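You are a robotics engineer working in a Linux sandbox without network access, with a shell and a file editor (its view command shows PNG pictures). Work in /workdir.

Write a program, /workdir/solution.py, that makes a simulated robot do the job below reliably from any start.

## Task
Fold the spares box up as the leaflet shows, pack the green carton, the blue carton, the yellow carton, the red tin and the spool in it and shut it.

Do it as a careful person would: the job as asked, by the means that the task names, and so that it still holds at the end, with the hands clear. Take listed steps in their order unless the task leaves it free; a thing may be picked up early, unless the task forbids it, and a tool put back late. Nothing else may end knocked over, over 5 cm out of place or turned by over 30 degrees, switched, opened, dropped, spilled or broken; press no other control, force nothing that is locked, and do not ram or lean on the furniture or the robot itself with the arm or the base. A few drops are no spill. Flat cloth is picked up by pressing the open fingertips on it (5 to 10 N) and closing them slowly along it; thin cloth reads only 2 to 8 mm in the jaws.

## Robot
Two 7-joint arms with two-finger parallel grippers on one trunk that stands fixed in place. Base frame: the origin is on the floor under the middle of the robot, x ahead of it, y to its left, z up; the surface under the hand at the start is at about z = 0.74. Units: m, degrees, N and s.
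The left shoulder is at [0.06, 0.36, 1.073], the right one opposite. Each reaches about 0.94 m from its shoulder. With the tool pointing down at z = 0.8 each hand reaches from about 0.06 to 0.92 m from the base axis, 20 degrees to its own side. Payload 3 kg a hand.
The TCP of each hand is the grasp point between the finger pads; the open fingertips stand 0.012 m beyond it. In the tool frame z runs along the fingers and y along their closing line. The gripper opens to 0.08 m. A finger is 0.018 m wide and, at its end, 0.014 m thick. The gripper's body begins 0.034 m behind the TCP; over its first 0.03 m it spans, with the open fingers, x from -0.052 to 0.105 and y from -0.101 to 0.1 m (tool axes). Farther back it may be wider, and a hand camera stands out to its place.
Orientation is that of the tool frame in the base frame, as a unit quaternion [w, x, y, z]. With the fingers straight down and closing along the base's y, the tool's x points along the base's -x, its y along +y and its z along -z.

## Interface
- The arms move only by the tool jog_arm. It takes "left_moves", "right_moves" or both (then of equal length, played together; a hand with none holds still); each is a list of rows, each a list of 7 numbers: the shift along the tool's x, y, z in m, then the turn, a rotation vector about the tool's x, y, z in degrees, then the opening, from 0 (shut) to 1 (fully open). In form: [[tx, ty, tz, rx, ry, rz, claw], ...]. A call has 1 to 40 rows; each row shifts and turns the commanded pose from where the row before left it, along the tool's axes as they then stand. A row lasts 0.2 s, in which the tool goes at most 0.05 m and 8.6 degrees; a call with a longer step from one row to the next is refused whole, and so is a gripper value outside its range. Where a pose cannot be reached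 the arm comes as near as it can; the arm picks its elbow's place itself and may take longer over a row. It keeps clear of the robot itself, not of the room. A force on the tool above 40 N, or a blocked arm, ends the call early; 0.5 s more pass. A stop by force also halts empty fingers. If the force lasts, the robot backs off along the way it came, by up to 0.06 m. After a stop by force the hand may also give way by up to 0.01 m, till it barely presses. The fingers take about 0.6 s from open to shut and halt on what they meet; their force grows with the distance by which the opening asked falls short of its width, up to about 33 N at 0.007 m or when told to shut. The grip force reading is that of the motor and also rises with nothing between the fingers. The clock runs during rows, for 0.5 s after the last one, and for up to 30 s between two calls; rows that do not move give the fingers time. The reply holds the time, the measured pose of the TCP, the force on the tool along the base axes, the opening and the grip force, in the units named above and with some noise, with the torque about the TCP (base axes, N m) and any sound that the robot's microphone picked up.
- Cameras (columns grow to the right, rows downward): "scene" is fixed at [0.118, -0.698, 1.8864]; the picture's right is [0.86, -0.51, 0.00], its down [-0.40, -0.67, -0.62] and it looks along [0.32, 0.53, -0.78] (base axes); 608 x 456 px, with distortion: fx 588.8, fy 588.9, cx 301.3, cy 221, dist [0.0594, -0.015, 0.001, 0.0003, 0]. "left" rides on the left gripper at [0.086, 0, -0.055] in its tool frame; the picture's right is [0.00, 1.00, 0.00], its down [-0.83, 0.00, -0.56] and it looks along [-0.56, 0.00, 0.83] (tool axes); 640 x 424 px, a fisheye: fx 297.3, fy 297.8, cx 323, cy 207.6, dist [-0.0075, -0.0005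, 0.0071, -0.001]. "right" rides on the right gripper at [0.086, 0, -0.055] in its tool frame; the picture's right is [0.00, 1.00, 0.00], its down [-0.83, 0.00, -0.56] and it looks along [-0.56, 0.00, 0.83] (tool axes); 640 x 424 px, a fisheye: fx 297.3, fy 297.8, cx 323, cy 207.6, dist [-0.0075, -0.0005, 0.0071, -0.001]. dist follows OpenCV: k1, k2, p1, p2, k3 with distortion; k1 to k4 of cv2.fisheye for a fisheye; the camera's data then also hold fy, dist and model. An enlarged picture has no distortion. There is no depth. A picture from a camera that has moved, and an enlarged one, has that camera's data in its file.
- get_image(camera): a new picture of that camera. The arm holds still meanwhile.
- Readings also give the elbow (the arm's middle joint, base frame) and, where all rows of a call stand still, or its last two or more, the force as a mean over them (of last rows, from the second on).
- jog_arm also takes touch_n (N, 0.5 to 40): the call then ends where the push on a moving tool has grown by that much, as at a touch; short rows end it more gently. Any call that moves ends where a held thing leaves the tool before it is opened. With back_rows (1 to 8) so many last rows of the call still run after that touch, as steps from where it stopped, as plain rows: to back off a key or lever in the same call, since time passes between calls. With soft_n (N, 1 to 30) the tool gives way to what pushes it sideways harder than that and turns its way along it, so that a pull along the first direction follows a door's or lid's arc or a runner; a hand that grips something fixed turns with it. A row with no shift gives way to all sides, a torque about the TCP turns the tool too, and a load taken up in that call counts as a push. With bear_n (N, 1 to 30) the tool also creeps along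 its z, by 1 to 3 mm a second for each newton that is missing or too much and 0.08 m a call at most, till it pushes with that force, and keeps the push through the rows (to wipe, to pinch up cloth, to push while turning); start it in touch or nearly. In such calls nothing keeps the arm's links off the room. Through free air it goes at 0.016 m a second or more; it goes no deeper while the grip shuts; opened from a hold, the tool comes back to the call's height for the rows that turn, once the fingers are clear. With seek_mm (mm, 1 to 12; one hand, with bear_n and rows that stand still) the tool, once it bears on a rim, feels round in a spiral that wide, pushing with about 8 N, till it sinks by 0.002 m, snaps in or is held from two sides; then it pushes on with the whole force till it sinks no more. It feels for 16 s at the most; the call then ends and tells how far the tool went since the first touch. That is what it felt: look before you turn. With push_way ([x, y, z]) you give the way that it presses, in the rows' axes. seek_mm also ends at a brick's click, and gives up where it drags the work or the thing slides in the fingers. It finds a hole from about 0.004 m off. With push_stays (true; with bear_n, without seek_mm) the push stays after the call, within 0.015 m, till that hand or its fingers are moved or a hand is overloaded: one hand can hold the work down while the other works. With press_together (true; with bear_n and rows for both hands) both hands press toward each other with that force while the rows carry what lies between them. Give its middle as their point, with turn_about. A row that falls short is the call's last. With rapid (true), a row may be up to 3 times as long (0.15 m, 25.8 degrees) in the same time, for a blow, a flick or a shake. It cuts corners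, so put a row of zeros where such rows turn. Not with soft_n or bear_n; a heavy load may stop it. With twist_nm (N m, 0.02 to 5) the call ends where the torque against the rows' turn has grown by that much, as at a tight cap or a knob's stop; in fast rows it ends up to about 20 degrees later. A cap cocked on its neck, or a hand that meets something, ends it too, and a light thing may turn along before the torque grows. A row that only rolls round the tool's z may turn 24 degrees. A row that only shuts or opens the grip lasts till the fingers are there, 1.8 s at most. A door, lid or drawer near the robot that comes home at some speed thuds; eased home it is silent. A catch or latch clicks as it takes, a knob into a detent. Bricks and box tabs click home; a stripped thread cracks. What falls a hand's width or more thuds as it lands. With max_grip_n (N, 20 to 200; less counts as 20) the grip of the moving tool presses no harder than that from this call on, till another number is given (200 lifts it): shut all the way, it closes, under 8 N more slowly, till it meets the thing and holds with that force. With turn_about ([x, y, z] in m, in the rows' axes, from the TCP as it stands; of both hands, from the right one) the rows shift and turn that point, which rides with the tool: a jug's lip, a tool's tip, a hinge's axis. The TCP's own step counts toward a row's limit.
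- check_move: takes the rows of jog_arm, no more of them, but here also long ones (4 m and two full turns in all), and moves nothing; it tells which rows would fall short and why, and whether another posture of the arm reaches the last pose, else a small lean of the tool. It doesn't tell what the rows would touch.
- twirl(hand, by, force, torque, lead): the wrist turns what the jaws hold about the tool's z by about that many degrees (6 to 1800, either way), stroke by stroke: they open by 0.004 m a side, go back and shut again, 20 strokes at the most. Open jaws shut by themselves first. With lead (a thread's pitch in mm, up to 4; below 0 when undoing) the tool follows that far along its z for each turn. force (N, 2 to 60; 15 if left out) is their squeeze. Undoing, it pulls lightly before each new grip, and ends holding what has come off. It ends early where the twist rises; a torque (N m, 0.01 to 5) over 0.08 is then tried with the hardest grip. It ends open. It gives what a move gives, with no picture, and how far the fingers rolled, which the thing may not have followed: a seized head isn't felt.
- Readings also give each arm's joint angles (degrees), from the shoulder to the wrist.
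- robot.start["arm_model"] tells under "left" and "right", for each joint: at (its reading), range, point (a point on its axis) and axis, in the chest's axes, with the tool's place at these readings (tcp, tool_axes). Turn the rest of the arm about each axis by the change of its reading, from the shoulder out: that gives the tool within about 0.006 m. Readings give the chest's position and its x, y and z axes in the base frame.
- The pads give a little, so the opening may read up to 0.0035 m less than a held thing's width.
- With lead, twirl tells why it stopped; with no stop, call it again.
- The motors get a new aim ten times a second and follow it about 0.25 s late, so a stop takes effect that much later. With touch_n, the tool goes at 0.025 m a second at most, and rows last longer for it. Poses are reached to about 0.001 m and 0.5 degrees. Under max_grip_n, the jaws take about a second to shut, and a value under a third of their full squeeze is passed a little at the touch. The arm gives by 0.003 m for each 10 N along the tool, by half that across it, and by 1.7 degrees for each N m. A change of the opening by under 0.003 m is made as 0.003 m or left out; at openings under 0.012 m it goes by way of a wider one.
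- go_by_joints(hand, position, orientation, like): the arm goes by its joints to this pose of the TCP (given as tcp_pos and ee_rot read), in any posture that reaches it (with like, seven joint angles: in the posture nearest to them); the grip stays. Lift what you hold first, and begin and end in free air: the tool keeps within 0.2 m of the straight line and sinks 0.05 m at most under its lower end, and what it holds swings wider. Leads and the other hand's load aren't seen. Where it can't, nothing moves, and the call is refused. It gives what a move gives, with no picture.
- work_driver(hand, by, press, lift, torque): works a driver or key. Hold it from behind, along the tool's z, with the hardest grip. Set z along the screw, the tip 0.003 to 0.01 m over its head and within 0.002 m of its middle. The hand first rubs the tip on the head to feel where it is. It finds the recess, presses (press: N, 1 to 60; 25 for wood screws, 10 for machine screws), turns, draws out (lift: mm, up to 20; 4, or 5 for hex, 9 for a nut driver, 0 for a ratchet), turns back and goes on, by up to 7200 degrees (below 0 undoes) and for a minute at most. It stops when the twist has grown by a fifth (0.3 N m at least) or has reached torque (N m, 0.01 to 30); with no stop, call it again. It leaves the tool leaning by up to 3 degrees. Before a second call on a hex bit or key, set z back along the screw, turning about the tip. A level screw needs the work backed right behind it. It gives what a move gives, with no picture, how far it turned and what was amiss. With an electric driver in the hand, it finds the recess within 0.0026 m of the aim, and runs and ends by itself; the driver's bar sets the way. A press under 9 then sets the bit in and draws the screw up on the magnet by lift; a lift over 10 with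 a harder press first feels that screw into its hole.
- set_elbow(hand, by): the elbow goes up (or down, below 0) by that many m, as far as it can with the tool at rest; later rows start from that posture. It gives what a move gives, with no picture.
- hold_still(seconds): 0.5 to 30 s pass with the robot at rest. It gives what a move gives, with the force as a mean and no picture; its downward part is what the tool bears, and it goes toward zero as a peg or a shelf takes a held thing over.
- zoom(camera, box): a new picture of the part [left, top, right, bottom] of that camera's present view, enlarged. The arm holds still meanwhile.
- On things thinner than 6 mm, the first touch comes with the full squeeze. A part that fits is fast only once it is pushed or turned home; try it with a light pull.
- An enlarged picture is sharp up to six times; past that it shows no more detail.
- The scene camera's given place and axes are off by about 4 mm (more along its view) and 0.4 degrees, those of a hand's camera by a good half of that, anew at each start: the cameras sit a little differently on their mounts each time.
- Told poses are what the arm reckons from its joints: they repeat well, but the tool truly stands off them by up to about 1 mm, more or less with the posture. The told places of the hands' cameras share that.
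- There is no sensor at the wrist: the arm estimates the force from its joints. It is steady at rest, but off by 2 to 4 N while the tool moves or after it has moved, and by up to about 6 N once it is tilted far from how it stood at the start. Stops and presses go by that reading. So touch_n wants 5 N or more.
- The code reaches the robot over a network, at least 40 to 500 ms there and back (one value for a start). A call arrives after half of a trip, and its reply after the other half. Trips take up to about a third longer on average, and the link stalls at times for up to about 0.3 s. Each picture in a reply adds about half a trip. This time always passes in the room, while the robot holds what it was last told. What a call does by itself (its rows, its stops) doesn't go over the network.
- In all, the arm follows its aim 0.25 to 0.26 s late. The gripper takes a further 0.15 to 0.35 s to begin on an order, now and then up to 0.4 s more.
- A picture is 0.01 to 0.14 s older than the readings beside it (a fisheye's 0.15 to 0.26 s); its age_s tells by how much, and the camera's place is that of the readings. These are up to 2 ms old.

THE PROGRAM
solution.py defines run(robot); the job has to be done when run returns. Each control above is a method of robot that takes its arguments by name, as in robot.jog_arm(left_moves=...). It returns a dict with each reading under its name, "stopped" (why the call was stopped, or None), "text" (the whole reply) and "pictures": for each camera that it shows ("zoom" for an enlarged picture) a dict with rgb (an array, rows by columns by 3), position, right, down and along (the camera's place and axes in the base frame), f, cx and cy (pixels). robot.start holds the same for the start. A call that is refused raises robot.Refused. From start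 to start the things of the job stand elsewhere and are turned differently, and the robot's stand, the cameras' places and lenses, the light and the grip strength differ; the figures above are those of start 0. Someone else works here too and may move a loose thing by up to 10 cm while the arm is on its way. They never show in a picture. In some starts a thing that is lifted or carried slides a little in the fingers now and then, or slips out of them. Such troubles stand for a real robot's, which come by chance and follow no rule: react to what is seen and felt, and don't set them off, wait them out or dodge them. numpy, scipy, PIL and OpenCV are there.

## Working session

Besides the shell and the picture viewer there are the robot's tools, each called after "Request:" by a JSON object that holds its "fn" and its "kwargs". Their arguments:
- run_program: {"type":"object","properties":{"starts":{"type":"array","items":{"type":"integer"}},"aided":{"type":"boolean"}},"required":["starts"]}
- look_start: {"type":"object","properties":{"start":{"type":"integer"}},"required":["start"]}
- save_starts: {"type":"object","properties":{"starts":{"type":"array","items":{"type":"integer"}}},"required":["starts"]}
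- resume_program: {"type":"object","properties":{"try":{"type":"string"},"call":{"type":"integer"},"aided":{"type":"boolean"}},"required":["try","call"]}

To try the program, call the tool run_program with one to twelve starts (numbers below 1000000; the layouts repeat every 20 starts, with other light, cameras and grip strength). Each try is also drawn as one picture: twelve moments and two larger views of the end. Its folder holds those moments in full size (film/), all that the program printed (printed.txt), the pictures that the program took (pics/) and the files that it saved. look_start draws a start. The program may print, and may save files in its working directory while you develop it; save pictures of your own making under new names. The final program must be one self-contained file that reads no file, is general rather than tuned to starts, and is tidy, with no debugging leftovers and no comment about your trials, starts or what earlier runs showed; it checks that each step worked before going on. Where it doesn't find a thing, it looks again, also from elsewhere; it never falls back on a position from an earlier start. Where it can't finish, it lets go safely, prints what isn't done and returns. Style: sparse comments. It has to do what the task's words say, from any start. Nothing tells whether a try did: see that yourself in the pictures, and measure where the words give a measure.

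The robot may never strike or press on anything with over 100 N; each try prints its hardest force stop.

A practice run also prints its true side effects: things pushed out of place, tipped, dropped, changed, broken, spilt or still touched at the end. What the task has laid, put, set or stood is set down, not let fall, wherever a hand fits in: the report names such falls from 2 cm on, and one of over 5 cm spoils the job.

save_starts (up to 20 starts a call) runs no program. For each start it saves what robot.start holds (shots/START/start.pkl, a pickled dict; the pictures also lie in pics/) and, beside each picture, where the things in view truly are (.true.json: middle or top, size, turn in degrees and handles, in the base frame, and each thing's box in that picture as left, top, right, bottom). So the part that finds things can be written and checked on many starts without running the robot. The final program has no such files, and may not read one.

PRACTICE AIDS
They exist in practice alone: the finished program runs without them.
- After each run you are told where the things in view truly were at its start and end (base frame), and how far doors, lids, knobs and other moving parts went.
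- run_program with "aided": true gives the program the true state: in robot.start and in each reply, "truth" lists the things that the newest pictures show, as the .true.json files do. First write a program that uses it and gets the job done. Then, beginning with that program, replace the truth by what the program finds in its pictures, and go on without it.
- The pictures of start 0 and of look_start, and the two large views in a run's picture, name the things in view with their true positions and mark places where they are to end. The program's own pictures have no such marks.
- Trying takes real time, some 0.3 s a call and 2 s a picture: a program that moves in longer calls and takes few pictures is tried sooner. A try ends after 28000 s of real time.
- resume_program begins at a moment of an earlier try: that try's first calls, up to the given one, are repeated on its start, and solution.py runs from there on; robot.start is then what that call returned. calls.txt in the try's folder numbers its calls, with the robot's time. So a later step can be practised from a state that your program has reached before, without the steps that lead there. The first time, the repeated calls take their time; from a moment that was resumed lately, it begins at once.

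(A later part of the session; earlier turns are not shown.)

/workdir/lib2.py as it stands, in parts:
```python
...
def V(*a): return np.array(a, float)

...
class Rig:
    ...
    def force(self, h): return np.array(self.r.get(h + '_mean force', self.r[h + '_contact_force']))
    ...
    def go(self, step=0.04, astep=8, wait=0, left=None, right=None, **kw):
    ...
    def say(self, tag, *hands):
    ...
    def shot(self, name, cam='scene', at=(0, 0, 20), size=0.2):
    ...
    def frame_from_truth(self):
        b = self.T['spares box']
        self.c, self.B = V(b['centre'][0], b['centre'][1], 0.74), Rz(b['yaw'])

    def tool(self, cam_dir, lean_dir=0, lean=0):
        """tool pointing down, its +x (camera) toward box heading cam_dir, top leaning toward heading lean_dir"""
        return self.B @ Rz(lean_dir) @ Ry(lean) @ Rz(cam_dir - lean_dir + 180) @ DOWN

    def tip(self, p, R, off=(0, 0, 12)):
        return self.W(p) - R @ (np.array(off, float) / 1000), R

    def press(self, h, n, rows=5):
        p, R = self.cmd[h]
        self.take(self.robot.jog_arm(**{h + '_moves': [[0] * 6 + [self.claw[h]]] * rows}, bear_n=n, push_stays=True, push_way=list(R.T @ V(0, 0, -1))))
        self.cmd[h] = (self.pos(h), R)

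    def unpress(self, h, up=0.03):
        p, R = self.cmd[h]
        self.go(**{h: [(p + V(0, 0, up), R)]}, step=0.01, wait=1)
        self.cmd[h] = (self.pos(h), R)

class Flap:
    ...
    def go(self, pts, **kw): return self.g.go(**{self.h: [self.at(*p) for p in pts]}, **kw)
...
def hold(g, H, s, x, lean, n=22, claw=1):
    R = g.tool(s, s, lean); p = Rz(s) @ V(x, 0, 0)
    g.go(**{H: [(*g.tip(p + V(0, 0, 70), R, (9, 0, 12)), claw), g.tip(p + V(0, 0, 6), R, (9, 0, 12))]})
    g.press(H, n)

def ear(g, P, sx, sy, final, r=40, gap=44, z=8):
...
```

Request:
{"fn": "resume_program", "kwargs": {"try": "runs/023_start8", "call": 72, "aided": true}}

```text
start 8: the program crashed; ended at 163 s after 30 calls; force stops 2, the hardest at 40 N; side effects: spares tray a is still touched; picture: runs/025_start8/film.png
truly, at the start (base frame, m): spares box middle [0.547, 0.023, 0.741], turned -160.0 degrees; green carton middle [0.585, 0.343, 0.757], turned -111.0 degrees; spares box inside top [0.547, 0.021, 0.743], turned -160.0 degrees; blue carton middle [0.51, 0.372, 0.757], turned -111.0 degrees; yellow carton middle [0.44, 0.4, 0.756], turned -111.0 degrees; red tin middle [0.521, -0.39, 0.755], turned 104.0 degrees; spool middle [0.618, -0.365, 0.756], turned 104.0 degrees; grey spares tray middle [0.515, 0.371, 0.747], turned -111.0 degrees; spares box inner wall middle [0.5, 0.155, 0.741], turned to -0.0 degrees (shut 90.0, open 0.0); spares box wall top middle [0.508, 0.132, 0.741], turned to -0.0 degrees (shut 90.0, open 0.0); spares box lid flap middle [0.633, -0.22, 0.741], turned to 0.0 degrees (shut 90.0, open 0.0); spares box front wall middle [0.516, 0.108, 0.741], turned to -0.0 degrees (shut 90.0, open 0.0); spares box lid middle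 [0.606, -0.143, 0.741], turned to -0.0 degrees (shut 90.0, open 0.0); spares box right front ear middle [0.409, 0.073, 0.741], turned to -0.0 degrees (shut 90.0, open 0.0); spares box right lid wing middle [0.51, -0.18, 0.741], turned to 0.0 degrees (shut 90.0, open 0.0); spares box left front ear middle [0.622, 0.148, 0.741], turned to -0.0 degrees (shut 90.0, open 0.0)
truly, at the end (base frame, m): spares box middle [0.605, 0.079, 0.742], turned 177.0 degrees; green carton middle [0.585, 0.345, 0.757], turned -111.0 degrees; spares box inside top [0.605, 0.077, 0.743], turned 177.0 degrees; blue carton middle [0.51, 0.374, 0.757], turned -111.0 degrees; yellow carton middle [0.44, 0.4, 0.756], turned -111.0 degrees; red tin middle [0.521, -0.39, 0.755], turned 104.0 degrees; spool middle [0.618, -0.365, 0.756], turned 104.0 degrees; spares box inner wall middle [0.613, 0.219, 0.742], turned to 0.1 degrees (shut 90.0, open 0.0); spares box wall top middle [0.612, 0.195, 0.742], turned to 0.0 degrees (shut 90.0, open 0.0); spares box front wall middle [0.61, 0.17, 0.741], turned to -0.0 degrees (shut 90.0, open 0.0); spares box lid middle [0.595, -0.097, 0.742], turned to 0.0 degrees (shut 90.0, open 0.0); spares box right front ear middle [0.542, 0.151, 0.766], turned to 85.1 degrees (shut 90.0, open 0.0); spares box left front ear middle [0.684, 0.141, 0.772], turned to 88.9 degrees (shut 90.0, open 0.0); spares box lid flap middle [0.591, -0.178, 0.742], turned to 0.1 degrees (shut 90.0, open 0.0); grey spares tray middle [0.515, 0.372, 0.747], turned -111.0 degrees; spares box back wall middle [0.6, -0.012, 0.741], turned to -0.0 degrees (shut 90.0, open 0.0)
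truly, parts that move: spares box inner wall turns from 90 (shut) to 0 (open) degrees: -0 at the start, -0 to 0.1 on the way, 0.1 at the end; spares box wall top turns from 90 (shut) to 0 (open) degrees: -0 at the start, -0.1 to 0.1 on the way, 0 at the end; spares box lid flap turns from 90 (shut) to 0 (open) degrees: 0 at the start, 0 to 0.1 on the way, 0.1 at the end; spares box front wall turns from 90 (shut) to 0 (open) degrees: -0 at the start, -0 to -0 on the way, -0 at the end; spares box lid turns from 90 (shut) to 0 (open) degrees: -0 at the start, -0 to 0.1 on the way, 0 at the end; spares box right front ear turns from 90 (shut) to 0 (open) degrees: -0 at the start, -0 to 90.7 on the way, 85.1 at the end; spares box right lid wing turns from 90 (shut) to 0 (open) degrees: 0 at the start, 0 to 0.2 on the way, 0.2 at the end; spares box left front ear turns from 90 (shut) to 0 (open) degrees: -0 at the start, -0 to 89.4 on the way, 88.9 at the end
pinch 19.9 0.0 t=135 | r [87.0, 40.0, 19.0] e[0.0, -0.5, 0.4] F[-1.1, 1.5, -0.6] | Rfe=85 Rbe=2 Rs=84 Lfe=89 box[-62, -44, 2] y-171 t0
rest t=138 | Rfe=85 Rs=84 Rbe=2 Lfe=89 box[-65, -42, 2] y-170 t0
pinch 23.9 0.1 t=153 | r [-86.7, 39.9, 18.1] e[0.3, -0.6, -0.5] F[-0.8, 1.8, -0.4] | Rfe=91 Lbe=-5 Rs=83 Ls=66 box[-65, -42, 1] y178 t0
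rest t=157 | Rfe=85 Rs=83 Lbe=-5 Ls=66 box[-66, -33, 1] y177 t0
ears t=161 | Rfe=85 Rs=83 box[-66, -33, 2] y177 t0
STOPPED t=163 | l [-0.9, -180.3, 26.8] e[-0.9, -1.3, 9.8] F[0.5, -0.2, 4.1] | r [-6.7, 185.8, 131.1] e[-0.1, 0.3, -0.9] F[-0.8, -0.2, -0.4] | Rfe=85 Lfe=89 box[0, 0, 2] y177 t0 STOP stopped in row 6 (left hand): the force on the tool passed its limit at 40 N (the readings are from after the stop); the commanded pose is now the measured one
Traceback (most recent call last):
  File "solution.py", line 214, in run
    g.go(left=[(*f.at(170, 60), 1), f.at(170, 5)])
    ~~~~^^^^^^^^^^^^^^^^^^^^^^^^^^^^^^^^^^^^^^^^^^
  File "solution.py", line 83, in go
    self.say('STOPPED', 'left', 'right'); self.shot('stop'); raise RuntimeError('stop')
                                                             ^^^^^^^^^^^^^^^^^^^^^^^^^^
RuntimeError: stop
```

```bash
cd /workdir
python3 - <<'EOF'
s=open('lib2.py').read()
s=s.replace("""g.tip(p + V(0, 0, 6), R, (9, 0, 12))]})
    g.press(H, n)""","""g.tip(p + V(0, 0, 7), R, (9, 0, 12))]})
    g.go(**{H: [g.tip(p + V(0, 0, 2), R, (9, 0, 12))]}, step=0.0008)
    g.press(H, n); g.say('hold', H)
    if g.force(H)[2] < n - 6: raise RuntimeError('no hold')""")
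open('lib2.py','w').write(s)
EOF
cat lib2.py exp_c.py > solution.py
```

```text
(no output)
```

Request:
{"fn": "resume_program", "kwargs": {"try": "runs/023_start8", "call": 72, "aided": true}}

```text
start 8: the program ran to its end; ended at 195 s after 49 calls; force stops 0; side effects: none; picture: runs/026_start8/film.png
truly, at the start (base frame, m): spares box middle [0.547, 0.023, 0.741], turned -160.0 degrees; green carton middle [0.585, 0.343, 0.757], turned -111.0 degrees; spares box inside top [0.547, 0.021, 0.743], turned -160.0 degrees; blue carton middle [0.51, 0.372, 0.757], turned -111.0 degrees; yellow carton middle [0.44, 0.4, 0.756], turned -111.0 degrees; red tin middle [0.521, -0.39, 0.755], turned 104.0 degrees; spool middle [0.618, -0.365, 0.756], turned 104.0 degrees; grey spares tray middle [0.515, 0.371, 0.747], turned -111.0 degrees; spares box inner wall middle [0.5, 0.155, 0.741], turned to -0.0 degrees (shut 90.0, open 0.0); spares box wall top middle [0.508, 0.132, 0.741], turned to -0.0 degrees (shut 90.0, open 0.0); spares box lid flap middle [0.633, -0.22, 0.741], turned to 0.0 degrees (shut 90.0, open 0.0); spares box front wall middle [0.516, 0.108, 0.741], turned to -0.0 degrees (shut 90.0, open 0.0); spares box lid middle [0.606, -0.143, 0.741], turned to -0.0 degrees (shut 90.0, open 0.0); spares box right front ear middle [0.409, 0.073, 0.741], turned to -0.0 degrees (shut 90.0, open 0.0); spares box right lid wing middle [0.51, -0.18, 0.741], turned to 0.0 degrees (shut 90.0, open 0.0); spares box left front ear middle [0.622, 0.148, 0.741], turned to -0.0 degrees (shut 90.0, open 0.0)
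truly, at the end (base frame, m): spares box middle [0.554, 0.025, 0.742], turned -160.0 degrees; green carton middle [0.585, 0.343, 0.757], turned -111.0 degrees; spares box inside top [0.555, 0.023, 0.743], turned -160.0 degrees; blue carton middle [0.51, 0.372, 0.757], turned -111.0 degrees; yellow carton middle [0.44, 0.4, 0.756], turned -111.0 degrees; red tin middle [0.521, -0.39, 0.755], turned 104.0 degrees; spool middle [0.618, -0.365, 0.756], turned 104.0 degrees; spares box inner wall middle [0.512, 0.14, 0.788], turned to 1.4 degrees (shut 90.0, open 0.0); spares box wall top middle [0.518, 0.124, 0.77], turned to 8.1 degrees (shut 90.0, open 0.0); spares box right back ear middle [0.508, -0.064, 0.768], turned to 83.8 degrees (shut 90.0, open 0.0); spares box left back ear middle [0.644, -0.015, 0.767], turned to 84.8 degrees (shut 90.0, open 0.0); spares box right side middle [0.463, -0.008, 0.762], turned to 75.5 degrees (shut 90.0, open 0.0); spares box right front ear middle [0.464, 0.065, 0.769], turned to 85.0 degrees (shut 90.0, open 0.0); spares box left side middle [0.644, 0.057, 0.763], turned to 79.4 degrees (shut 90.0, open 0.0); spares box front wall middle [0.525, 0.106, 0.755], turned to 37.4 degrees (shut 90.0, open 0.0); spares box left front ear middle [0.596, 0.11, 0.768], turned to 89.3 degrees (shut 90.0, open 0.0)
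truly, parts that move: spares box inner wall turns from 90 (shut) to 0 (open) degrees: -0 at the start, -0 to 13.4 on the way, 1.4 at the end; spares box wall top turns from 90 (shut) to 0 (open) degrees: -0 at the start, -0.4 to 22.1 on the way, 8.1 at the end; spares box lid flap turns from 90 (shut) to 0 (open) degrees: 0 at the start, 0 to 0 on the way, 0 at the end; spares box front wall turns from 90 (shut) to 0 (open) degrees: -0 at the start, -0.1 to 79.1 on the way, 37.4 at the end; spares box lid turns from 90 (shut) to 0 (open) degrees: -0 at the start, -0 to 0.2 on the way, 0 at the end; spares box right front ear turns from 90 (shut) to 0 (open) degrees: -0 at the start, -0 to 86.2 on the way, 85 at the end; spares box right lid wing turns from 90 (shut) to 0 (open) degrees: 0 at the start, 0 to 0.2 on the way, 0.2 at the end; spares box left front ear turns from 90 (shut) to 0 (open) degrees: -0 at the start, -0 to 89.4 on the way, 89.3 at the end
hold t=124 | l [-0.5, -133.8, 17.0] e[0.0, 0.0, 0.0] F[3.3, -2.2, 19.7] | Lfe=89 Rfe=85 Rbe=-8 Lbe=-4 box[0, 0, 2] y-160 t0
pinch 20.2 0.9 t=138 | r [87.9, 39.6, 19.3] e[0.9, -0.9, 0.7] F[1.5, 0.3, -0.7] | Rbe=161 Rs=76 Rfe=85 Lfe=89 box[0, 0, 2] y-160 t0
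rest t=142 | Rbe=84 Lfe=89 Rfe=85 Rs=76 box[0, 0, 2] y-160 t0
pinch 23.9 0.1 t=156 | r [-85.3, 38.9, 19.3] e[1.7, -1.6, 0.7] F[-1.2, 1.6, -0.4] | Lbe=156 Ls=85 Lfe=89 Rfe=85 Rbe=84 box[1, 0, 2] y-160 t0
rest t=160 | Lbe=85 Lfe=89 Rfe=85 Ls=79 box[1, 1, 2] y-160 t0
ears t=164 | Lfe=89 Rfe=85 Lbe=85 Rbe=84 box[1, 0, 2] y-160 t0
hold t=171 | r [0.2, 6.3, 17.0] e[0.0, 0.0, 0.0] F[6.2, 2.8, 23.0] | Rbe=84 Lbe=85 Rs=76 Ls=79 Lfe=89 box[0, 0, 1] y-160 t0
  preload 0 -4.0 11.6
p1 t=178 | l [0.6, -155.1, 59.3] e[0.6, -0.3, -0.6] F[1.1, -0.1, -1.2] | r [-0.2, 6.2, 17.0] e[-0.4, -0.1, 0.0] F[4.8, 2.9, 24.9] | fw=1 Rbe=84 Lbe=85 Rs=76 Ls=79 Lfe=89 box[-1, 0, 1] y-160 t0
rest t=179 | fw=1 Rbe=84 Lbe=85 Rs=76 Ls=79 Lfe=89 Rfe=85 box[-1, 0, 1] y-160 t0
  preload 1 -6.3 8.2
45 t=187 | l [-0.2, -146.2, 70.4] e[-0.2, -1.1, 0.8] F[0.4, -4.5, -0.2] | iw=13 wt=22 fw=25 Rbe=84 Lbe=85 Rs=76 Ls=79 Lfe=89 Rfe=85 box[-1, 0, 1] y-160 t0
72 t=189 | l [-0.2, -111.1, 89.5] e[-0.2, -0.5, 0.3] F[0.1, -2.2, -1.7] | iw=8 wt=16 fw=59 Rbe=84 Lbe=85 Rs=76 Ls=79 Lfe=89 Rfe=85 box[-1, 0, 1] y-160 t0
90 t=190 | l [0.2, -84.2, 93.6] e[0.2, -0.6, -0.2] F[0.4, -2.1, -0.1] | iw=7 wt=15 fw=79 Rbe=84 Lbe=85 Rfe=86 Rs=76 Ls=79 Lfe=89 box[-1, 0, 1] y-160 t0
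rest t=193 | iw=1 wt=8 fw=38 Rbe=84 Lbe=85 Rs=76 Ls=79 Lfe=89 Rfe=85 box[-1, 0, 1] y-160 t0
end t=195 | iw=1 wt=8 Rbe=84 Lbe=85 Rs=76 Rfe=85 Ls=79 fw=37 Lfe=89 box[-1, 0, 2] y-160 t0
```

```bash
cd /workdir
cat > exp_d.py <<'EOF'
def run(robot):
    g = Rig(robot); g.frame_from_truth()
    hold(g, 'right', 90, 190, 15)
    G = 50; R = g.tool(0); P = 'left'
    A = lambda y, z: g.tip((0, y - G / 2, z), R)
    g.go(left=[g.tip((0, -200, 130), g.tool(-90)), (*A(-170, 130), G / 80), A(-170, 50)])
    E = lambda a: A(-69 - 88 * np.cos(np.radians(a)) - 18, 88 * np.sin(np.radians(a)) - 8)
    g.go(left=[E(a) for a in range(40, 101, 10)], step=0.015); g.say('I', P)
    for y, z in ((-58, 74.5), (-48.7, 62.4), (-45.5, 51), (-35, 48), (-35.4, 40), (-39, 30), (-39, 22)):
        g.go(left=[A(y, z)], step=0.008); g.say((y, z), P)
    g.shot('r1', size=0.15); g.shot('r1h', 'left')
    for gap in (35, 22, 14, 8):
        g.go(left=[(*g.tip((0, -65.5, 20), R), gap / 80)], wait=2); g.say('gap %.1f %.1f' % (g.r[P + '_finger_gap'] * 1000, g.r[P + '_grasp_force']), P)
    g.shot('r2', size=0.15); g.shot('r2h', 'left')
    g.go(left=[(*g.tip((0, -65.5, 20), R), 30 / 80)], wait=3); g.say('open', P)
EOF
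cat lib2.py exp_d.py > solution.py; tail -1 runs/026_start8/calls.txt
```

```text
121 195.3 s zoom
```

Request:
{"fn": "resume_program", "kwargs": {"try": "runs/026_start8", "call": 121, "aided": true}}

```text
start 8: the program crashed; ended at 214 s after 12 calls; force stops 1, the hardest at 40 N; side effects: spares inner is still touched; spares lid is still touched; picture: runs/027_start8/film.png
truly, at the start (base frame, m): spares box middle [0.547, 0.023, 0.741], turned -160.0 degrees; green carton middle [0.585, 0.343, 0.757], turned -111.0 degrees; spares box inside top [0.547, 0.021, 0.743], turned -160.0 degrees; blue carton middle [0.51, 0.372, 0.757], turned -111.0 degrees; yellow carton middle [0.44, 0.4, 0.756], turned -111.0 degrees; red tin middle [0.521, -0.39, 0.755], turned 104.0 degrees; spool middle [0.618, -0.365, 0.756], turned 104.0 degrees; grey spares tray middle [0.515, 0.371, 0.747], turned -111.0 degrees; spares box inner wall middle [0.5, 0.155, 0.741], turned to -0.0 degrees (shut 90.0, open 0.0); spares box wall top middle [0.508, 0.132, 0.741], turned to -0.0 degrees (shut 90.0, open 0.0); spares box lid flap middle [0.633, -0.22, 0.741], turned to 0.0 degrees (shut 90.0, open 0.0); spares box front wall middle [0.516, 0.108, 0.741], turned to -0.0 degrees (shut 90.0, open 0.0); spares box lid middle [0.606, -0.143, 0.741], turned to -0.0 degrees (shut 90.0, open 0.0); spares box right front ear middle [0.409, 0.073, 0.741], turned to -0.0 degrees (shut 90.0, open 0.0); spares box right lid wing middle [0.51, -0.18, 0.741], turned to 0.0 degrees (shut 90.0, open 0.0); spares box left front ear middle [0.622, 0.148, 0.741], turned to -0.0 degrees (shut 90.0, open 0.0)
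truly, at the end (base frame, m): spares box middle [0.557, 0.022, 0.741], turned -160.0 degrees; spares box inside top [0.558, 0.02, 0.743], turned -160.0 degrees; blue carton middle [0.51, 0.372, 0.757], turned -111.0 degrees; red tin middle [0.521, -0.39, 0.755], turned 104.0 degrees; spool middle [0.618, -0.365, 0.756], turned 104.0 degrees; spares box lid middle [0.617, -0.144, 0.741], turned to -0.0 degrees (shut 90.0, open 0.0); spares box wall top middle [0.536, 0.08, 0.786], turned to 55.3 degrees (shut 90.0, open 0.0); spares box inner wall middle [0.544, 0.058, 0.792], turned to 17.8 degrees (shut 90.0, open 0.0); spares box front wall middle [0.535, 0.085, 0.763], turned to 95.6 degrees (shut 90.0, open 0.0); spares box lid flap middle [0.645, -0.22, 0.742], turned to 0.1 degrees (shut 90.0, open 0.0); spares box right front ear middle [0.47, 0.045, 0.768], turned to 122.4 degrees (shut 90.0, open 0.0); spares box left front ear middle [0.61, 0.095, 0.768], turned to 123.3 degrees (shut 90.0, open 0.0); spares box back wall middle [0.588, -0.063, 0.741], turned to 0.0 degrees (shut 90.0, open 0.0); spares box left lid wing middle [0.715, -0.111, 0.742], turned to 0.2 degrees (shut 90.0, open 0.0); spares box right lid wing middle [0.521, -0.181, 0.742], turned to 0.2 degrees (shut 90.0, open 0.0); spares box right side middle [0.467, -0.011, 0.763], turned to 77.2 degrees (shut 90.0, open 0.0)
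truly, parts that move: spares box inner wall turns from 90 (shut) to 0 (open) degrees: -0 at the start, -0 to 19.9 on the way, 17.8 at the end; spares box wall top turns from 90 (shut) to 0 (open) degrees: -0 at the start, -0.4 to 55.3 on the way, 55.3 at the end; spares box lid flap turns from 90 (shut) to 0 (open) degrees: 0 at the start, 0 to 0.1 on the way, 0.1 at the end; spares box front wall turns from 90 (shut) to 0 (open) degrees: -0 at the start, -0.1 to 96.8 on the way, 95.6 at the end; spares box lid turns from 90 (shut) to 0 (open) degrees: -0 at the start, -0 to 0.2 on the way, -0 at the end; spares box right front ear turns from 90 (shut) to 0 (open) degrees: -0 at the start, -0 to 128.4 on the way, 122.4 at the end; spares box right lid wing turns from 90 (shut) to 0 (open) degrees: 0 at the start, 0 to 0.2 on the way, 0.2 at the end; spares box left front ear turns from 90 (shut) to 0 (open) degrees: -0 at the start, -0 to 125.7 on the way, 123.3 at the end
hold t=201 | r [-1.0, 184.6, 17.6] e[0.0, 0.0, 0.0] F[6.5, 0.8, 20.2] | iw=1 wt=8 fw=37 Lbe=85 box[0, 0, 1] y-160 t0
I t=208 | l [0.4, -97.6, 90.9] e[0.4, -0.9, 0.2] F[-0.8, -3.0, -0.1] | iw=4 wt=13 fw=91 Rfe=93 Lfe=92 box[-1, 0, 2] y-160 t0
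(-58, 74.5) t=209 | l [0.6, -84.5, 86.8] e[0.6, -1.5, 0.3] F[-0.2, -3.2, 2.2] | iw=10 wt=21 fw=95 Rfe=112 Lfe=123 box[-1, 0, 2] y-160 t0
(-48.7, 62.4) t=210 | l [0.5, -73.6, 76.2] e[0.5, 0.1, 1.8] F[-0.8, -1.2, 5.2] | wt=42 iw=12 fw=97 Rfe=123 Lfe=126 box[-1, 0, 1] y-160 t0
(-45.5, 51) t=211 | l [0.7, -69.5, 67.8] e[0.7, 1.0, 4.8] F[0.5, -2.0, 10.9] | wt=54 iw=14 fw=96 Rfe=122 Lfe=122 box[-1, 0, 1] y-160 t0
(-35, 48) t=212 | l [-0.3, -64.2, 65.6] e[-0.3, -4.2, 5.6] F[2.5, -15.9, 16.3] | wt=52 iw=20 fw=97 Lfe=123 Rfe=128 box[-2, 2, 1] y-160 t0
STOPPED t=214 | l [-1.1, -63.0, 66.8] e[-1.1, -2.6, 14.8] F[-1.4, -1.7, 5.0] | r [-2.7, 186.8, 17.9] e[-1.6, 2.2, 0.3] F[2.2, 1.9, 4.4] | wt=54 iw=18 fw=96 Rfe=123 Lfe=124 box[-2, 4, 1] y-160 t0 STOP stopped in row 2 (left hand): the force on the tool passed its limit at 40 N (the readings are from after the stop); the commanded pose is now the measured one
Traceback (most recent call last):
  File "solution.py", line 213, in run
    g.go(left=[A(y, z)], step=0.008); g.say((y, z), P)
    ~~~~^^^^^^^^^^^^^^^^^^^^^^^^^^^^
  File "solution.py", line 83, in go
    self.say('STOPPED', 'left', 'right'); self.shot('stop'); raise RuntimeError('stop')
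                                                             ^^^^^^^^^^^^^^^^^^^^^^^^^^
RuntimeError: stop
```

```bash
cd /workdir
cat > exp_d.py <<'EOF'
def run(robot):
    g = Rig(robot); g.frame_from_truth()
    hold(g, 'right', 90, 190, 15)
    G = 44; R = g.tool(0); P = 'left'
    A = lambda y, z: g.tip((0, y - G / 2, z), R)
    u = lambda a: V(-np.cos(np.radians(a)), np.sin(np.radians(a)))
    def roll(al, psi):
        be = min(0.68 * (psi - al), 90)
        P2 = V(-69, 1.5) + 43 * u(al) + 7 * u(al + be)
        if psi < 109: c = P2 + 40 * u(psi) + 1.5 * u(psi - 90) - 7.5 * u(109) - V(13.5, 0)
        elif psi <= 180: c = P2 + 33 * u(psi) + 1.5 * u(psi - 90) - V(13.5, 0)
        else: c = P2 + np.interp(psi, [180, 230], [19.5, 26]) * u(psi) + 1.5 * u(psi - 90)
        return A(*c)
    g.go(left=[g.tip((0, -200, 130), g.tool(-90)), (*A(-170, 130), G / 80), A(-170, 50)])
    g.go(left=[roll(a, a + 14) for a in range(32, 79, 9)], step=0.015); g.say('I', P)
    for pp in ((110, 130), (150, 165), (180,), (195,), (210,), (225,)):
        g.go(left=[roll(78, p) for p in pp], step=0.008); g.say(pp[-1], P)
    g.shot('r1', size=0.15); g.shot('r1h', 'left')
    g.unpress('right', 0.06)
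    for gap in (35, 22, 14, 8):
        g.go(left=[(*g.tip((0, -65.5, 22), R), gap / 80)], wait=2); g.say('gap %.1f %.1f' % (g.r[P + '_finger_gap'] * 1000, g.r[P + '_grasp_force']), P)
    g.shot('r2', size=0.15); g.shot('r2h', 'left')
    g.go(left=[(*g.tip((0, -65.5, 22), R), 30 / 80)], wait=3); g.say('open', P)
EOF
cat lib2.py exp_d.py > solution.py
```

```text
(no output)
```

Request:
{"fn": "resume_program", "kwargs": {"try": "runs/026_start8", "call": 121, "aided": true}}

```text
start 8: the program crashed; ended at 217 s after 17 calls; force stops 1, the hardest at 46 N; side effects: spares inner is still touched; picture: runs/028_start8/film.png
truly, at the start (base frame, m): spares box middle [0.547, 0.023, 0.741], turned -160.0 degrees; green carton middle [0.585, 0.343, 0.757], turned -111.0 degrees; spares box inside top [0.547, 0.021, 0.743], turned -160.0 degrees; blue carton middle [0.51, 0.372, 0.757], turned -111.0 degrees; yellow carton middle [0.44, 0.4, 0.756], turned -111.0 degrees; red tin middle [0.521, -0.39, 0.755], turned 104.0 degrees; spool middle [0.618, -0.365, 0.756], turned 104.0 degrees; grey spares tray middle [0.515, 0.371, 0.747], turned -111.0 degrees; spares box inner wall middle [0.5, 0.155, 0.741], turned to -0.0 degrees (shut 90.0, open 0.0); spares box wall top middle [0.508, 0.132, 0.741], turned to -0.0 degrees (shut 90.0, open 0.0); spares box lid flap middle [0.633, -0.22, 0.741], turned to 0.0 degrees (shut 90.0, open 0.0); spares box front wall middle [0.516, 0.108, 0.741], turned to -0.0 degrees (shut 90.0, open 0.0); spares box lid middle [0.606, -0.143, 0.741], turned to -0.0 degrees (shut 90.0, open 0.0); spares box right front ear middle [0.409, 0.073, 0.741], turned to -0.0 degrees (shut 90.0, open 0.0);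 spares box right lid wing middle [0.51, -0.18, 0.741], turned to 0.0 degrees (shut 90.0, open 0.0); spares box left front ear middle [0.622, 0.148, 0.741], turned to -0.0 degrees (shut 90.0, open 0.0)
truly, at the end (base frame, m): spares box middle [0.557, 0.023, 0.741], turned -160.0 degrees; green carton middle [0.585, 0.343, 0.757], turned -111.0 degrees; spares box inside top [0.557, 0.021, 0.743], turned -160.0 degrees; blue carton middle [0.51, 0.372, 0.757], turned -111.0 degrees; yellow carton middle [0.44, 0.4, 0.756], turned -111.0 degrees; red tin middle [0.521, -0.39, 0.755], turned 104.0 degrees; spool middle [0.618, -0.365, 0.756], turned 104.0 degrees; spares box wall top middle [0.534, 0.084, 0.785], turned to 87.1 degrees (shut 90.0, open 0.0); spares box front wall middle [0.533, 0.088, 0.763], turned to 90.9 degrees (shut 90.0, open 0.0); spares box inner wall middle [0.543, 0.061, 0.783], turned to 5.6 degrees (shut 90.0, open 0.0); spares box lid middle [0.617, -0.143, 0.742], turned to 0.0 degrees (shut 90.0, open 0.0); spares box right front ear middle [0.474, 0.06, 0.763], turned to 96.0 degrees (shut 90.0, open 0.0); spares box left front ear middle [0.597, 0.102, 0.763], turned to 102.0 degrees (shut 90.0, open 0.0); spares box lid flap middle [0.644, -0.219, 0.742], turned to 0.1 degrees (shut 90.0, open 0.0); spares box back wall middle [0.587, -0.062, 0.741], turned to 0.0 degrees (shut 90.0, open 0.0); spares box right side middle [0.47, -0.008, 0.763], turned to 89.0 degrees (shut 90.0, open 0.0)
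truly, parts that move: spares box inner wall turns from 90 (shut) to 0 (open) degrees: -0 at the start, -0 to 14.6 on the way, 5.6 at the end; spares box wall top turns from 90 (shut) to 0 (open) degrees: -0 at the start, -0 to 89.9 on the way, 87.1 at the end; spares box lid flap turns from 90 (shut) to 0 (open) degrees: 0 at the start, 0 to 0.1 on the way, 0.1 at the end; spares box front wall turns from 90 (shut) to 0 (open) degrees: -0 at the start, -0 to 92.3 on the way, 90.9 at the end; spares box lid turns from 90 (shut) to 0 (open) degrees: -0 at the start, -0 to -0 on the way, 0 at the end; spares box right front ear turns from 90 (shut) to 0 (open) degrees: -0 at the start, -0 to 108.8 on the way, 96 at the end; spares box right lid wing turns from 90 (shut) to 0 (open) degrees: 0 at the start, 0 to 0.2 on the way, 0.2 at the end; spares box left front ear turns from 90 (shut) to 0 (open) degrees: -0 at the start, -0 to 107.9 on the way, 102 at the end
hold t=201 | r [-0.9, 184.2, 17.6] e[0.0, 0.0, 0.0] F[6.7, 0.8, 20.7] | iw=1 wt=8 fw=37 Lbe=85 box[0, 0, 1] y-160 t0
I t=207 | l [0.5, -118.4, 95.2] e[0.5, -0.6, -0.1] F[-1.2, -1.7, 1.4] | iw=4 wt=12 fw=74 Rfe=85 box[-1, 0, 1] y-160 t0
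130 t=208 | l [0.4, -90.9, 88.7] e[0.4, -0.3, 0.5] F[-1.2, -3.0, 3.9] | iw=7 wt=16 fw=92 Rfe=96 Lfe=98 box[-1, 0, 1] y-160 t0
165 t=210 | l [0.5, -75.6, 73.6] e[0.5, 1.2, 3.3] F[0.1, 1.1, 8.4] | wt=48 iw=13 fw=92 Lfe=102 Rfe=105 box[-1, 0, 1] y-160 t0
180 t=210 | l [0.4, -73.6, 63.8] e[0.4, 1.0, 3.0] F[-1.1, 1.8, 6.9] | wt=69 iw=13 fw=90 Rfe=106 Lfe=105 box[-1, 0, 1] y-160 t0
195 t=211 | l [0.4, -71.6, 60.6] e[0.4, 0.8, 6.5] F[2.1, -2.1, 15.8] | wt=72 iw=15 fw=91 Rfe=108 Lfe=106 box[-1, 0, 1] y-160 t0
210 t=212 | l [0.0, -71.2, 56.6] e[0.0, 0.9, 10.0] F[2.6, -3.4, 23.0] | wt=87 fw=92 iw=10 Rfe=109 Lfe=108 box[-1, 0, 1] y-160 t0
225 t=213 | l [0.4, -71.4, 55.3] e[0.4, 2.7, 15.1] F[4.4, -3.7, 34.2] | wt=89 fw=91 iw=10 Rfe=108 Lfe=108 box[-1, 0, 1] y-160 t0
STOPPED t=217 | l [-0.7, -68.4, 57.5] e[-0.7, -2.9, 23.5] F[-0.7, -0.4, 3.1] | r [-1.6, 184.7, 67.4] e[-0.6, 0.9, -0.3] F[-0.0, -0.3, 0.0] | wt=87 iw=6 fw=91 Rfe=99 Lfe=102 Rs=89 box[-2, 0, 1] y-160 t0 STOP stopped in row 2 (left hand): the force on the tool passed its limit at 46 N (the readings are from after the stop); the commanded pose is now the measured one
Traceback (most recent call last):
  File "solution.py", line 224, in run
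    g.go(left=[(*g.tip((0, -65.5, 22), R), gap / 80)], wait=2); g.say('gap %.1f %.1f' % (g.r[P + '_finger_gap'] * 1000, g.r[P + '_grasp_force']), P)
    ~~~~^^^^^^^^^^^^^^^^^^^^^^^^^^^^^^^^^^^^^^^^^^^^^^^^^^^^^^
  File "solution.py", line 83, in go
    self.say('STOPPED', 'left', 'right'); self.shot('stop'); raise RuntimeError('stop')
                                                             ^^^^^^^^^^^^^^^^^^^^^^^^^^
RuntimeError: stop
```

```bash
cd /workdir
cat > exp_d.py <<'EOF'
def run(robot):
    g = Rig(robot); g.frame_from_truth()
    hold(g, 'right', 90, 190, 15)
    G = 50; R = g.tool(0); P = 'left'
    A = lambda y, z: g.tip((0, y - G / 2, z), R)
    E = lambda a: A(-69 - 89 * np.cos(np.radians(a)) - 18, 89 * np.sin(np.radians(a)) - 7)
    g.go(left=[g.tip((0, -200, 130), g.tool(-90)), (*A(-170, 130), G / 80), A(-170, 50)])
    g.go(left=[E(a) for a in range(40, 101, 10)], step=0.015); g.say('I', P)
    for y, z in ((-55, 77), (-44, 65), (-34, 65), (-42, 62), (-38, 46), (-39, 38), (-40.5, 30)):
        g.go(left=[A(y, z)], step=0.006); g.say((y, z), P)
    g.shot('r1', size=0.15); g.shot('r1h', 'left')
    g.unpress('right', 0.06)
    for gap, z in ((35, 25), (22, 22), (14, 20), (8, 20)):
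        g.go(left=[(*g.tip((0, -65.5, z), R), gap / 80)], wait=2); g.say('gap %.1f %.1f' % (g.r[P + '_finger_gap'] * 1000, g.r[P + '_grasp_force']), P)
    g.shot('r2', size=0.15); g.shot('r2h', 'left')
    g.go(left=[(*g.tip((0, -65.5, 20), R), 30 / 80)], wait=3); g.say('open', P)
EOF
cat lib2.py exp_d.py > solution.py
```

```text
(no output)
```

Request:
{"fn": "resume_program", "kwargs": {"try": "runs/026_start8", "call": 121, "aided": true}}

```text
start 8: the program crashed; ended at 216 s after 14 calls; force stops 1, the hardest at 48 N; side effects: spares inner is still touched; spares lid is still touched; picture: runs/029_start8/film.png
truly, at the start (base frame, m): spares box middle [0.547, 0.023, 0.741], turned -160.0 degrees; green carton middle [0.585, 0.343, 0.757], turned -111.0 degrees; spares box inside top [0.547, 0.021, 0.743], turned -160.0 degrees; blue carton middle [0.51, 0.372, 0.757], turned -111.0 degrees; yellow carton middle [0.44, 0.4, 0.756], turned -111.0 degrees; red tin middle [0.521, -0.39, 0.755], turned 104.0 degrees; spool middle [0.618, -0.365, 0.756], turned 104.0 degrees; grey spares tray middle [0.515, 0.371, 0.747], turned -111.0 degrees; spares box inner wall middle [0.5, 0.155, 0.741], turned to -0.0 degrees (shut 90.0, open 0.0); spares box wall top middle [0.508, 0.132, 0.741], turned to -0.0 degrees (shut 90.0, open 0.0); spares box lid flap middle [0.633, -0.22, 0.741], turned to 0.0 degrees (shut 90.0, open 0.0); spares box front wall middle [0.516, 0.108, 0.741], turned to -0.0 degrees (shut 90.0, open 0.0); spares box lid middle [0.606, -0.143, 0.741], turned to -0.0 degrees (shut 90.0, open 0.0); spares box right front ear middle [0.409, 0.073, 0.741], turned to -0.0 degrees (shut 90.0, open 0.0); spares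 box right lid wing middle [0.51, -0.18, 0.741], turned to 0.0 degrees (shut 90.0, open 0.0); spares box left front ear middle [0.622, 0.148, 0.741], turned to -0.0 degrees (shut 90.0, open 0.0)
truly, at the end (base frame, m): spares box middle [0.557, 0.023, 0.741], turned -160.0 degrees; green carton middle [0.585, 0.343, 0.757], turned -111.0 degrees; spares box inside top [0.558, 0.021, 0.743], turned -160.0 degrees; blue carton middle [0.51, 0.372, 0.757], turned -111.0 degrees; red tin middle [0.521, -0.39, 0.755], turned 104.0 degrees; spool middle [0.618, -0.365, 0.756], turned 104.0 degrees; spares box lid middle [0.617, -0.143, 0.741], turned to -0.0 degrees (shut 90.0, open 0.0); spares box wall top middle [0.537, 0.077, 0.785], turned to 57.2 degrees (shut 90.0, open 0.0); spares box inner wall middle [0.546, 0.055, 0.791], turned to 10.5 degrees (shut 90.0, open 0.0); spares box front wall middle [0.535, 0.084, 0.763], turned to 100.8 degrees (shut 90.0, open 0.0); spares box lid flap middle [0.644, -0.219, 0.742], turned to 0.1 degrees (shut 90.0, open 0.0); spares box right front ear middle [0.465, 0.038, 0.767], turned to 139.5 degrees (shut 90.0, open 0.0); spares box left front ear middle [0.618, 0.093, 0.767], turned to 139.6 degrees (shut 90.0, open 0.0); spares box back wall middle [0.588, -0.063, 0.741], turned to 0.0 degrees (shut 90.0, open 0.0); spares box left lid wing middle [0.715, -0.111, 0.742], turned to 0.2 degrees (shut 90.0, open 0.0); spares box right lid wing middle [0.521, -0.181, 0.742], turned to 0.2 degrees (shut 90.0, open 0.0)
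truly, parts that move: spares box inner wall turns from 90 (shut) to 0 (open) degrees: -0 at the start, -0 to 13.9 on the way, 10.5 at the end; spares box wall top turns from 90 (shut) to 0 (open) degrees: -0 at the start, -0 to 57.2 on the way, 57.2 at the end; spares box lid flap turns from 90 (shut) to 0 (open) degrees: 0 at the start, 0 to 0.1 on the way, 0.1 at the end; spares box front wall turns from 90 (shut) to 0 (open) degrees: -0 at the start, -0 to 102.8 on the way, 100.8 at the end; spares box lid turns from 90 (shut) to 0 (open) degrees: -0 at the start, -0 to -0 on the way, -0 at the end; spares box right front ear turns from 90 (shut) to 0 (open) degrees: -0 at the start, -0 to 149.4 on the way, 139.5 at the end; spares box right lid wing turns from 90 (shut) to 0 (open) degrees: 0 at the start, 0 to 0.2 on the way, 0.2 at the end; spares box left front ear turns from 90 (shut) to 0 (open) degrees: -0 at the start, -0 to 143 on the way, 139.6 at the end
hold t=201 | r [-0.9, 184.2, 17.6] e[0.0, 0.0, 0.0] F[6.7, 0.8, 20.7] | iw=1 wt=8 fw=37 Lbe=85 box[0, 0, 1] y-160 t0
I t=208 | l [0.9, -97.7, 92.9] e[0.9, -1.2, 0.3] F[-0.7, -3.1, 0.2] | iw=4 wt=13 fw=90 Rfe=92 Lfe=91 box[-1, 0, 1] y-160 t0
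(-55, 77) t=209 | l [0.7, -81.4, 89.3] e[0.7, -1.4, 0.3] F[0.3, -3.4, 2.3] | iw=11 wt=22 fw=96 bw=1 Rfe=115 Lfe=124 box[-1, 0, 2] y-160 t1
(-44, 65) t=211 | l [0.9, -70.1, 78.8] e[0.9, -1.1, 1.8] F[-1.3, -3.5, 3.3] | wt=34 iw=13 fw=100 Lfe=134 Rfe=142 box[-1, 0, 1] y-160 t0
(-34, 65) t=212 | l [0.9, -61.2, 77.5] e[0.9, -2.2, 0.5] F[0.3, -4.8, 1.1] | wt=43 iw=12 fw=103 bw=3 Lfe=143 Rfe=149 box[-1, 0, 5] y-160 t3
(-42, 62) t=213 | l [0.7, -66.7, 75.4] e[0.7, 0.3, 1.4] F[0.3, -0.3, 3.2] | wt=40 iw=10 fw=102 Rfe=141 Lfe=138 box[-1, 0, 1] y-160 t0
(-38, 46) t=214 | l [0.7, -62.4, 64.6] e[0.7, 0.6, 6.6] F[1.1, -2.2, 13.9] | wt=52 iw=14 fw=102 Rfe=140 Lfe=141 box[-1, 0, 1] y-160 t0
(-39, 38) t=215 | l [0.8, -62.2, 62.7] e[0.8, 1.8, 12.7] F[5.2, -4.2, 29.1] | wt=54 iw=14 fw=102 Rfe=143 Lfe=143 box[-1, 0, 1] y-160 t0
STOPPED t=216 | l [-0.8, -61.0, 64.1] e[-0.8, 4.5, 22.1] F[0.6, 1.4, 4.2] | r [-2.4, 185.3, 18.1] e[-1.5, 1.1, 0.5] F[0.9, 1.9, 3.1] | wt=57 iw=10 fw=101 Rfe=139 Lfe=139 box[-2, 3, 1] y-160 t0 STOP stopped in row 2 (left hand): the force on the tool passed its limit at 48 N (the readings are from after the stop); the commanded pose is now the measured one
Traceback (most recent call last):
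  File "solution.py", line 213, in run
    g.go(left=[A(y, z)], step=0.006); g.say((y, z), P)
    ~~~~^^^^^^^^^^^^^^^^^^^^^^^^^^^^
  File "solution.py", line 83, in go
    self.say('STOPPED', 'left', 'right'); self.shot('stop'); raise RuntimeError('stop')
                                                             ^^^^^^^^^^^^^^^^^^^^^^^^^^
RuntimeError: stop
```

```bash
cd /workdir
cat > exp_d.py <<'EOF'
def run(robot):
    g = Rig(robot); g.frame_from_truth()
    hold(g, 'right', 90, 190, 15)
    G = 44; R = g.tool(0); P = 'left'
    A = lambda y, z: g.tip((0, y - G / 2, z), R)
    u = lambda a: V(-np.cos(np.radians(a)), np.sin(np.radians(a)))
    def roll(al, psi, r=36):
        be = min(max(psi - al - 12, 0.7 * (psi - al)), 90)
        P2 = V(-69, 1.5) + 43 * u(al) + 7 * u(al + be)
        if psi < 109: c = P2 + 40 * u(psi) + 1.5 * u(psi - 90) - (40.5 - r) * u(109) - V(13.5, 0)
        elif psi <= 180: c = P2 + r * u(psi) + 1.5 * u(psi - 90) - V(13.5, 0)
        else: c = P2 + np.interp(psi, [180, 230], [r - 13.5, 28]) * u(psi) + 1.5 * u(psi - 90)
        return A(*c)
    g.go(left=[g.tip((0, -200, 130), g.tool(-90)), (*A(-170, 130), G / 80), A(-170, 50)])
    first = [roll(a, a + 14, 33) for a in range(32, 79, 9)] + [A(-80, 80), A(-68, 76), A(-59, 68), A(-55, 59), A(-54, 48), A(-54, 44)]
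    g.go(left=first[:-3], step=0.012); g.say('I', P)
    g.go(left=first[-3:], step=0.006); g.say('II', P)
    g.go(left=first[-2:4:-1] + [A(-135, 76)], step=0.012); g.say('rest', P)
    for pp in (((47, 86), (55, 100), (62, 114)), ((69, 128), (76, 141)), ((80, 160),), ((82, 180),), ((83, 195),), ((84, 210),), ((85, 225),)):
        g.go(left=[roll(*p) for p in pp], step=0.006); g.say(pp[-1], P)
    g.shot('r1', size=0.15); g.shot('r1h', 'left')
    g.unpress('right', 0.06)
    for gap in (35, 22, 14, 8):
        g.go(left=[(*g.tip((0, -65.5, 22), R), gap / 80)], wait=2); g.say('gap %.1f %.1f' % (g.r[P + '_finger_gap'] * 1000, g.r[P + '_grasp_force']), P)
    g.shot('r2', size=0.15); g.shot('r2h', 'left')
    g.go(left=[(*g.tip((0, -65.5, 22), R), 30 / 80)], wait=3); g.say('open', P)
EOF
cat lib2.py exp_d.py > solution.py
```

```text
(no output)
```

Request:
{"fn": "resume_program", "kwargs": {"try": "runs/026_start8", "call": 121, "aided": true}}

```text
start 8: the program ran to its end; ended at 235 s after 25 calls; force stops 0; side effects: spares inner is still touched; picture: runs/030_start8/film.png
truly, at the start (base frame, m): spares box middle [0.547, 0.023, 0.741], turned -160.0 degrees; green carton middle [0.585, 0.343, 0.757], turned -111.0 degrees; spares box inside top [0.547, 0.021, 0.743], turned -160.0 degrees; blue carton middle [0.51, 0.372, 0.757], turned -111.0 degrees; yellow carton middle [0.44, 0.4, 0.756], turned -111.0 degrees; red tin middle [0.521, -0.39, 0.755], turned 104.0 degrees; spool middle [0.618, -0.365, 0.756], turned 104.0 degrees; grey spares tray middle [0.515, 0.371, 0.747], turned -111.0 degrees; spares box inner wall middle [0.5, 0.155, 0.741], turned to -0.0 degrees (shut 90.0, open 0.0); spares box wall top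 middle [0.508, 0.132, 0.741], turned to -0.0 degrees (shut 90.0, open 0.0); spares box lid flap middle [0.633, -0.22, 0.741], turned to 0.0 degrees (shut 90.0, open 0.0); spares box front wall middle [0.516, 0.108, 0.741], turned to -0.0 degrees (shut 90.0, open 0.0); spares box lid middle [0.606, -0.143, 0.741], turned to -0.0 degrees (shut 90.0, open 0.0); spares box right front ear middle [0.409, 0.073, 0.741], turned to -0.0 degrees (shut 90.0, open 0.0); spares box right lid wing middle [0.51, -0.18, 0.741], turned to 0.0 degrees (shut 90.0, open 0.0); spares box left front ear middle [0.622, 0.148, 0.741], turned to -0.0 degrees (shut 90.0, open 0.0)
truly, at the end (base frame, m): spares box middle [0.553, 0.03, 0.741], turned -160.0 degrees; green carton middle [0.585, 0.343, 0.757], turned -111.0 degrees; spares box inside top [0.554, 0.029, 0.743], turned -160.0 degrees; blue carton middle [0.51, 0.372, 0.757], turned -111.0 degrees; yellow carton middle [0.44, 0.4, 0.756], turned -111.0 degrees; red tin middle [0.521, -0.39, 0.755], turned 104.0 degrees; spool middle [0.618, -0.365, 0.756], turned 104.0 degrees; spares box inner wall middle [0.536, 0.078, 0.768], turned to 52.7 degrees (shut 90.0, open 0.0); spares box wall top middle [0.53, 0.093, 0.784], turned to 91.8 degrees (shut 90.0, open 0.0); spares box front wall middle [0.53, 0.096, 0.763], turned to 87.8 degrees (shut 90.0, open 0.0); spares box right front ear middle [0.47, 0.071, 0.763], turned to 89.4 degrees (shut 90.0, open 0.0); spares box lid middle [0.612, -0.136, 0.742], turned to 0.0 degrees (shut 90.0, open 0.0); spares box lid flap middle [0.639, -0.212, 0.742], turned to 0.1 degrees (shut 90.0, open 0.0); spares box right side middle [0.466, -0.001, 0.763], turned to 89.1 degrees (shut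 90.0, open 0.0); spares box left side middle [0.639, 0.061, 0.763], turned to 89.1 degrees (shut 90.0, open 0.0); spares box back wall middle [0.583, -0.055, 0.741], turned to 0.0 degrees (shut 90.0, open 0.0)
truly, parts that move: spares box inner wall turns from 90 (shut) to 0 (open) degrees: -0 at the start, -0 to 64.7 on the way, 52.7 at the end; spares box wall top turns from 90 (shut) to 0 (open) degrees: -0 at the start, -0 to 98.4 on the way, 91.8 at the end; spares box lid flap turns from 90 (shut) to 0 (open) degrees: 0 at the start, 0 to 0.2 on the way, 0.1 at the end; spares box front wall turns from 90 (shut) to 0 (open) degrees: -0 at the start, -0 to 93.9 on the way, 87.8 at the end; spares box lid turns from 90 (shut) to 0 (open) degrees: -0 at the start, -0.1 to -0 on the way, 0 at the end; spares box right front ear turns from 90 (shut) to 0 (open) degrees: -0 at the start, -0 to 105.1 on the way, 89.4 at the end; spares box right lid wing turns from 90 (shut) to 0 (open) degrees: 0 at the start, 0 to 0.2 on the way, 0.2 at the end; spares box left front ear turns from 90 (shut) to 0 (open) degrees: -0 at the start, -0 to 112 on the way, 89.5 at the end
hold t=201 | r [-1.0, 184.6, 17.6] e[0.0, 0.0, 0.0] F[6.5, 0.7, 20.3] | iw=1 wt=8 fw=37 Lbe=85 box[0, 0, 1] y-160 t0
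I t=209 | l [0.6, -81.0, 82.8] e[0.6, -0.0, 2.8] F[0.4, -2.8, 7.0] | iw=12 wt=27 fw=94 Rfe=105 Lfe=112 box[-1, 0, 1] y-160 t0
II t=211 | l [0.7, -74.2, 59.8] e[0.7, 1.8, 3.8] F[-1.1, -0.3, 8.0] | wt=82 iw=11 fw=87 Rfe=104 Lfe=103 box[-1, 0, 1] y-160 t0
rest t=214 | l [0.4, -157.7, 88.6] e[0.4, -0.7, 0.6] F[0.2, 1.4, -0.4] | iw=2 wt=40 fw=47 Rfe=85 box[-1, 0, 2] y-160 t0
(62, 114) t=217 | l [0.9, -109.7, 91.6] e[0.9, 0.2, -0.2] F[0.2, -0.9, 0.7] | iw=2 wt=48 fw=62 Rfe=85 Lfe=89 box[-1, 0, 1] y-160 t0
(76, 141) t=218 | l [0.8, -84.0, 85.0] e[0.8, -0.6, 0.5] F[-0.4, -0.8, 1.7] | iw=4 wt=58 fw=77 Rfe=87 Lfe=89 box[-1, 0, 1] y-160 t0
(80, 160) t=220 | l [0.6, -73.1, 74.1] e[0.6, -0.4, 0.8] F[-1.7, -1.5, 1.8] | wt=70 iw=7 fw=82 Rfe=88 Lfe=91 box[-1, 0, 1] y-160 t0
(82, 180) t=221 | l [0.5, -67.3, 60.5] e[0.5, 0.3, 1.5] F[-0.8, -0.9, 3.3] | wt=83 iw=11 fw=85 Rfe=92 Lfe=95 box[-1, 0, 1] y-160 t0
(83, 195) t=222 | l [0.7, -65.4, 54.6] e[0.7, 0.2, 2.4] F[-1.3, -0.8, 5.7] | wt=93 iw=11 fw=87 Rfe=92 Lfe=97 box[-1, 0, 1] y-160 t0
(84, 210) t=223 | l [0.6, -64.7, 50.1] e[0.6, 0.7, 4.7] F[-0.2, -2.4, 10.4] | wt=97 iw=14 fw=89 Rfe=92 Lfe=96 box[-1, 0, 1] y-160 t0
(85, 225) t=224 | l [0.3, -65.8, 42.6] e[0.3, 1.5, 4.0] F[-0.6, -0.7, 9.5] | wt=98 fw=89 iw=32 Rfe=91 Lfe=92 box[-1, 0, 1] y-160 t0
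gap 35.3 1.1 t=228 | l [0.5, -64.5, 36.4] e[0.5, 1.0, 2.4] F[0.5, 1.1, 5.8] | wt=98 iw=37 fw=90 Rfe=90 Lfe=91 Rs=90 Ls=92 box[-1, -6, 1] y-160 t0
gap 23.9 6.2 t=230 | l [0.7, -65.4, 35.5] e[0.7, 0.1, 1.5] F[0.9, -0.3, 4.6] | wt=98 iw=47 fw=90 Rfe=90 Lfe=90 Rs=90 Ls=92 box[-1, -7, 1] y-160 t0
gap 18.5 16.1 t=231 | l [0.6, -65.2, 35.3] e[0.6, 0.3, 1.3] F[1.1, -2.2, 5.9] | wt=98 iw=58 fw=90 Rfe=90 Lfe=90 Rs=90 Ls=91 box[0, -4, 1] y-160 t0
gap 17.4 33.0 t=232 | l [0.4, -65.0, 35.4] e[0.4, 0.5, 1.4] F[1.2, -1.0, 4.9] | wt=93 iw=65 fw=90 Rfe=90 Lfe=90 Rs=90 Ls=90 box[-1, -4, 1] y-160 t0
open t=234 | l [1.0, -64.8, 34.7] e[1.0, 0.7, 0.7] F[0.0, 0.5, 2.8] | iw=53 wt=92 fw=88 Rfe=89 Lfe=90 Rs=89 Ls=89 box[-1, -5, 1] y-160 t0
```

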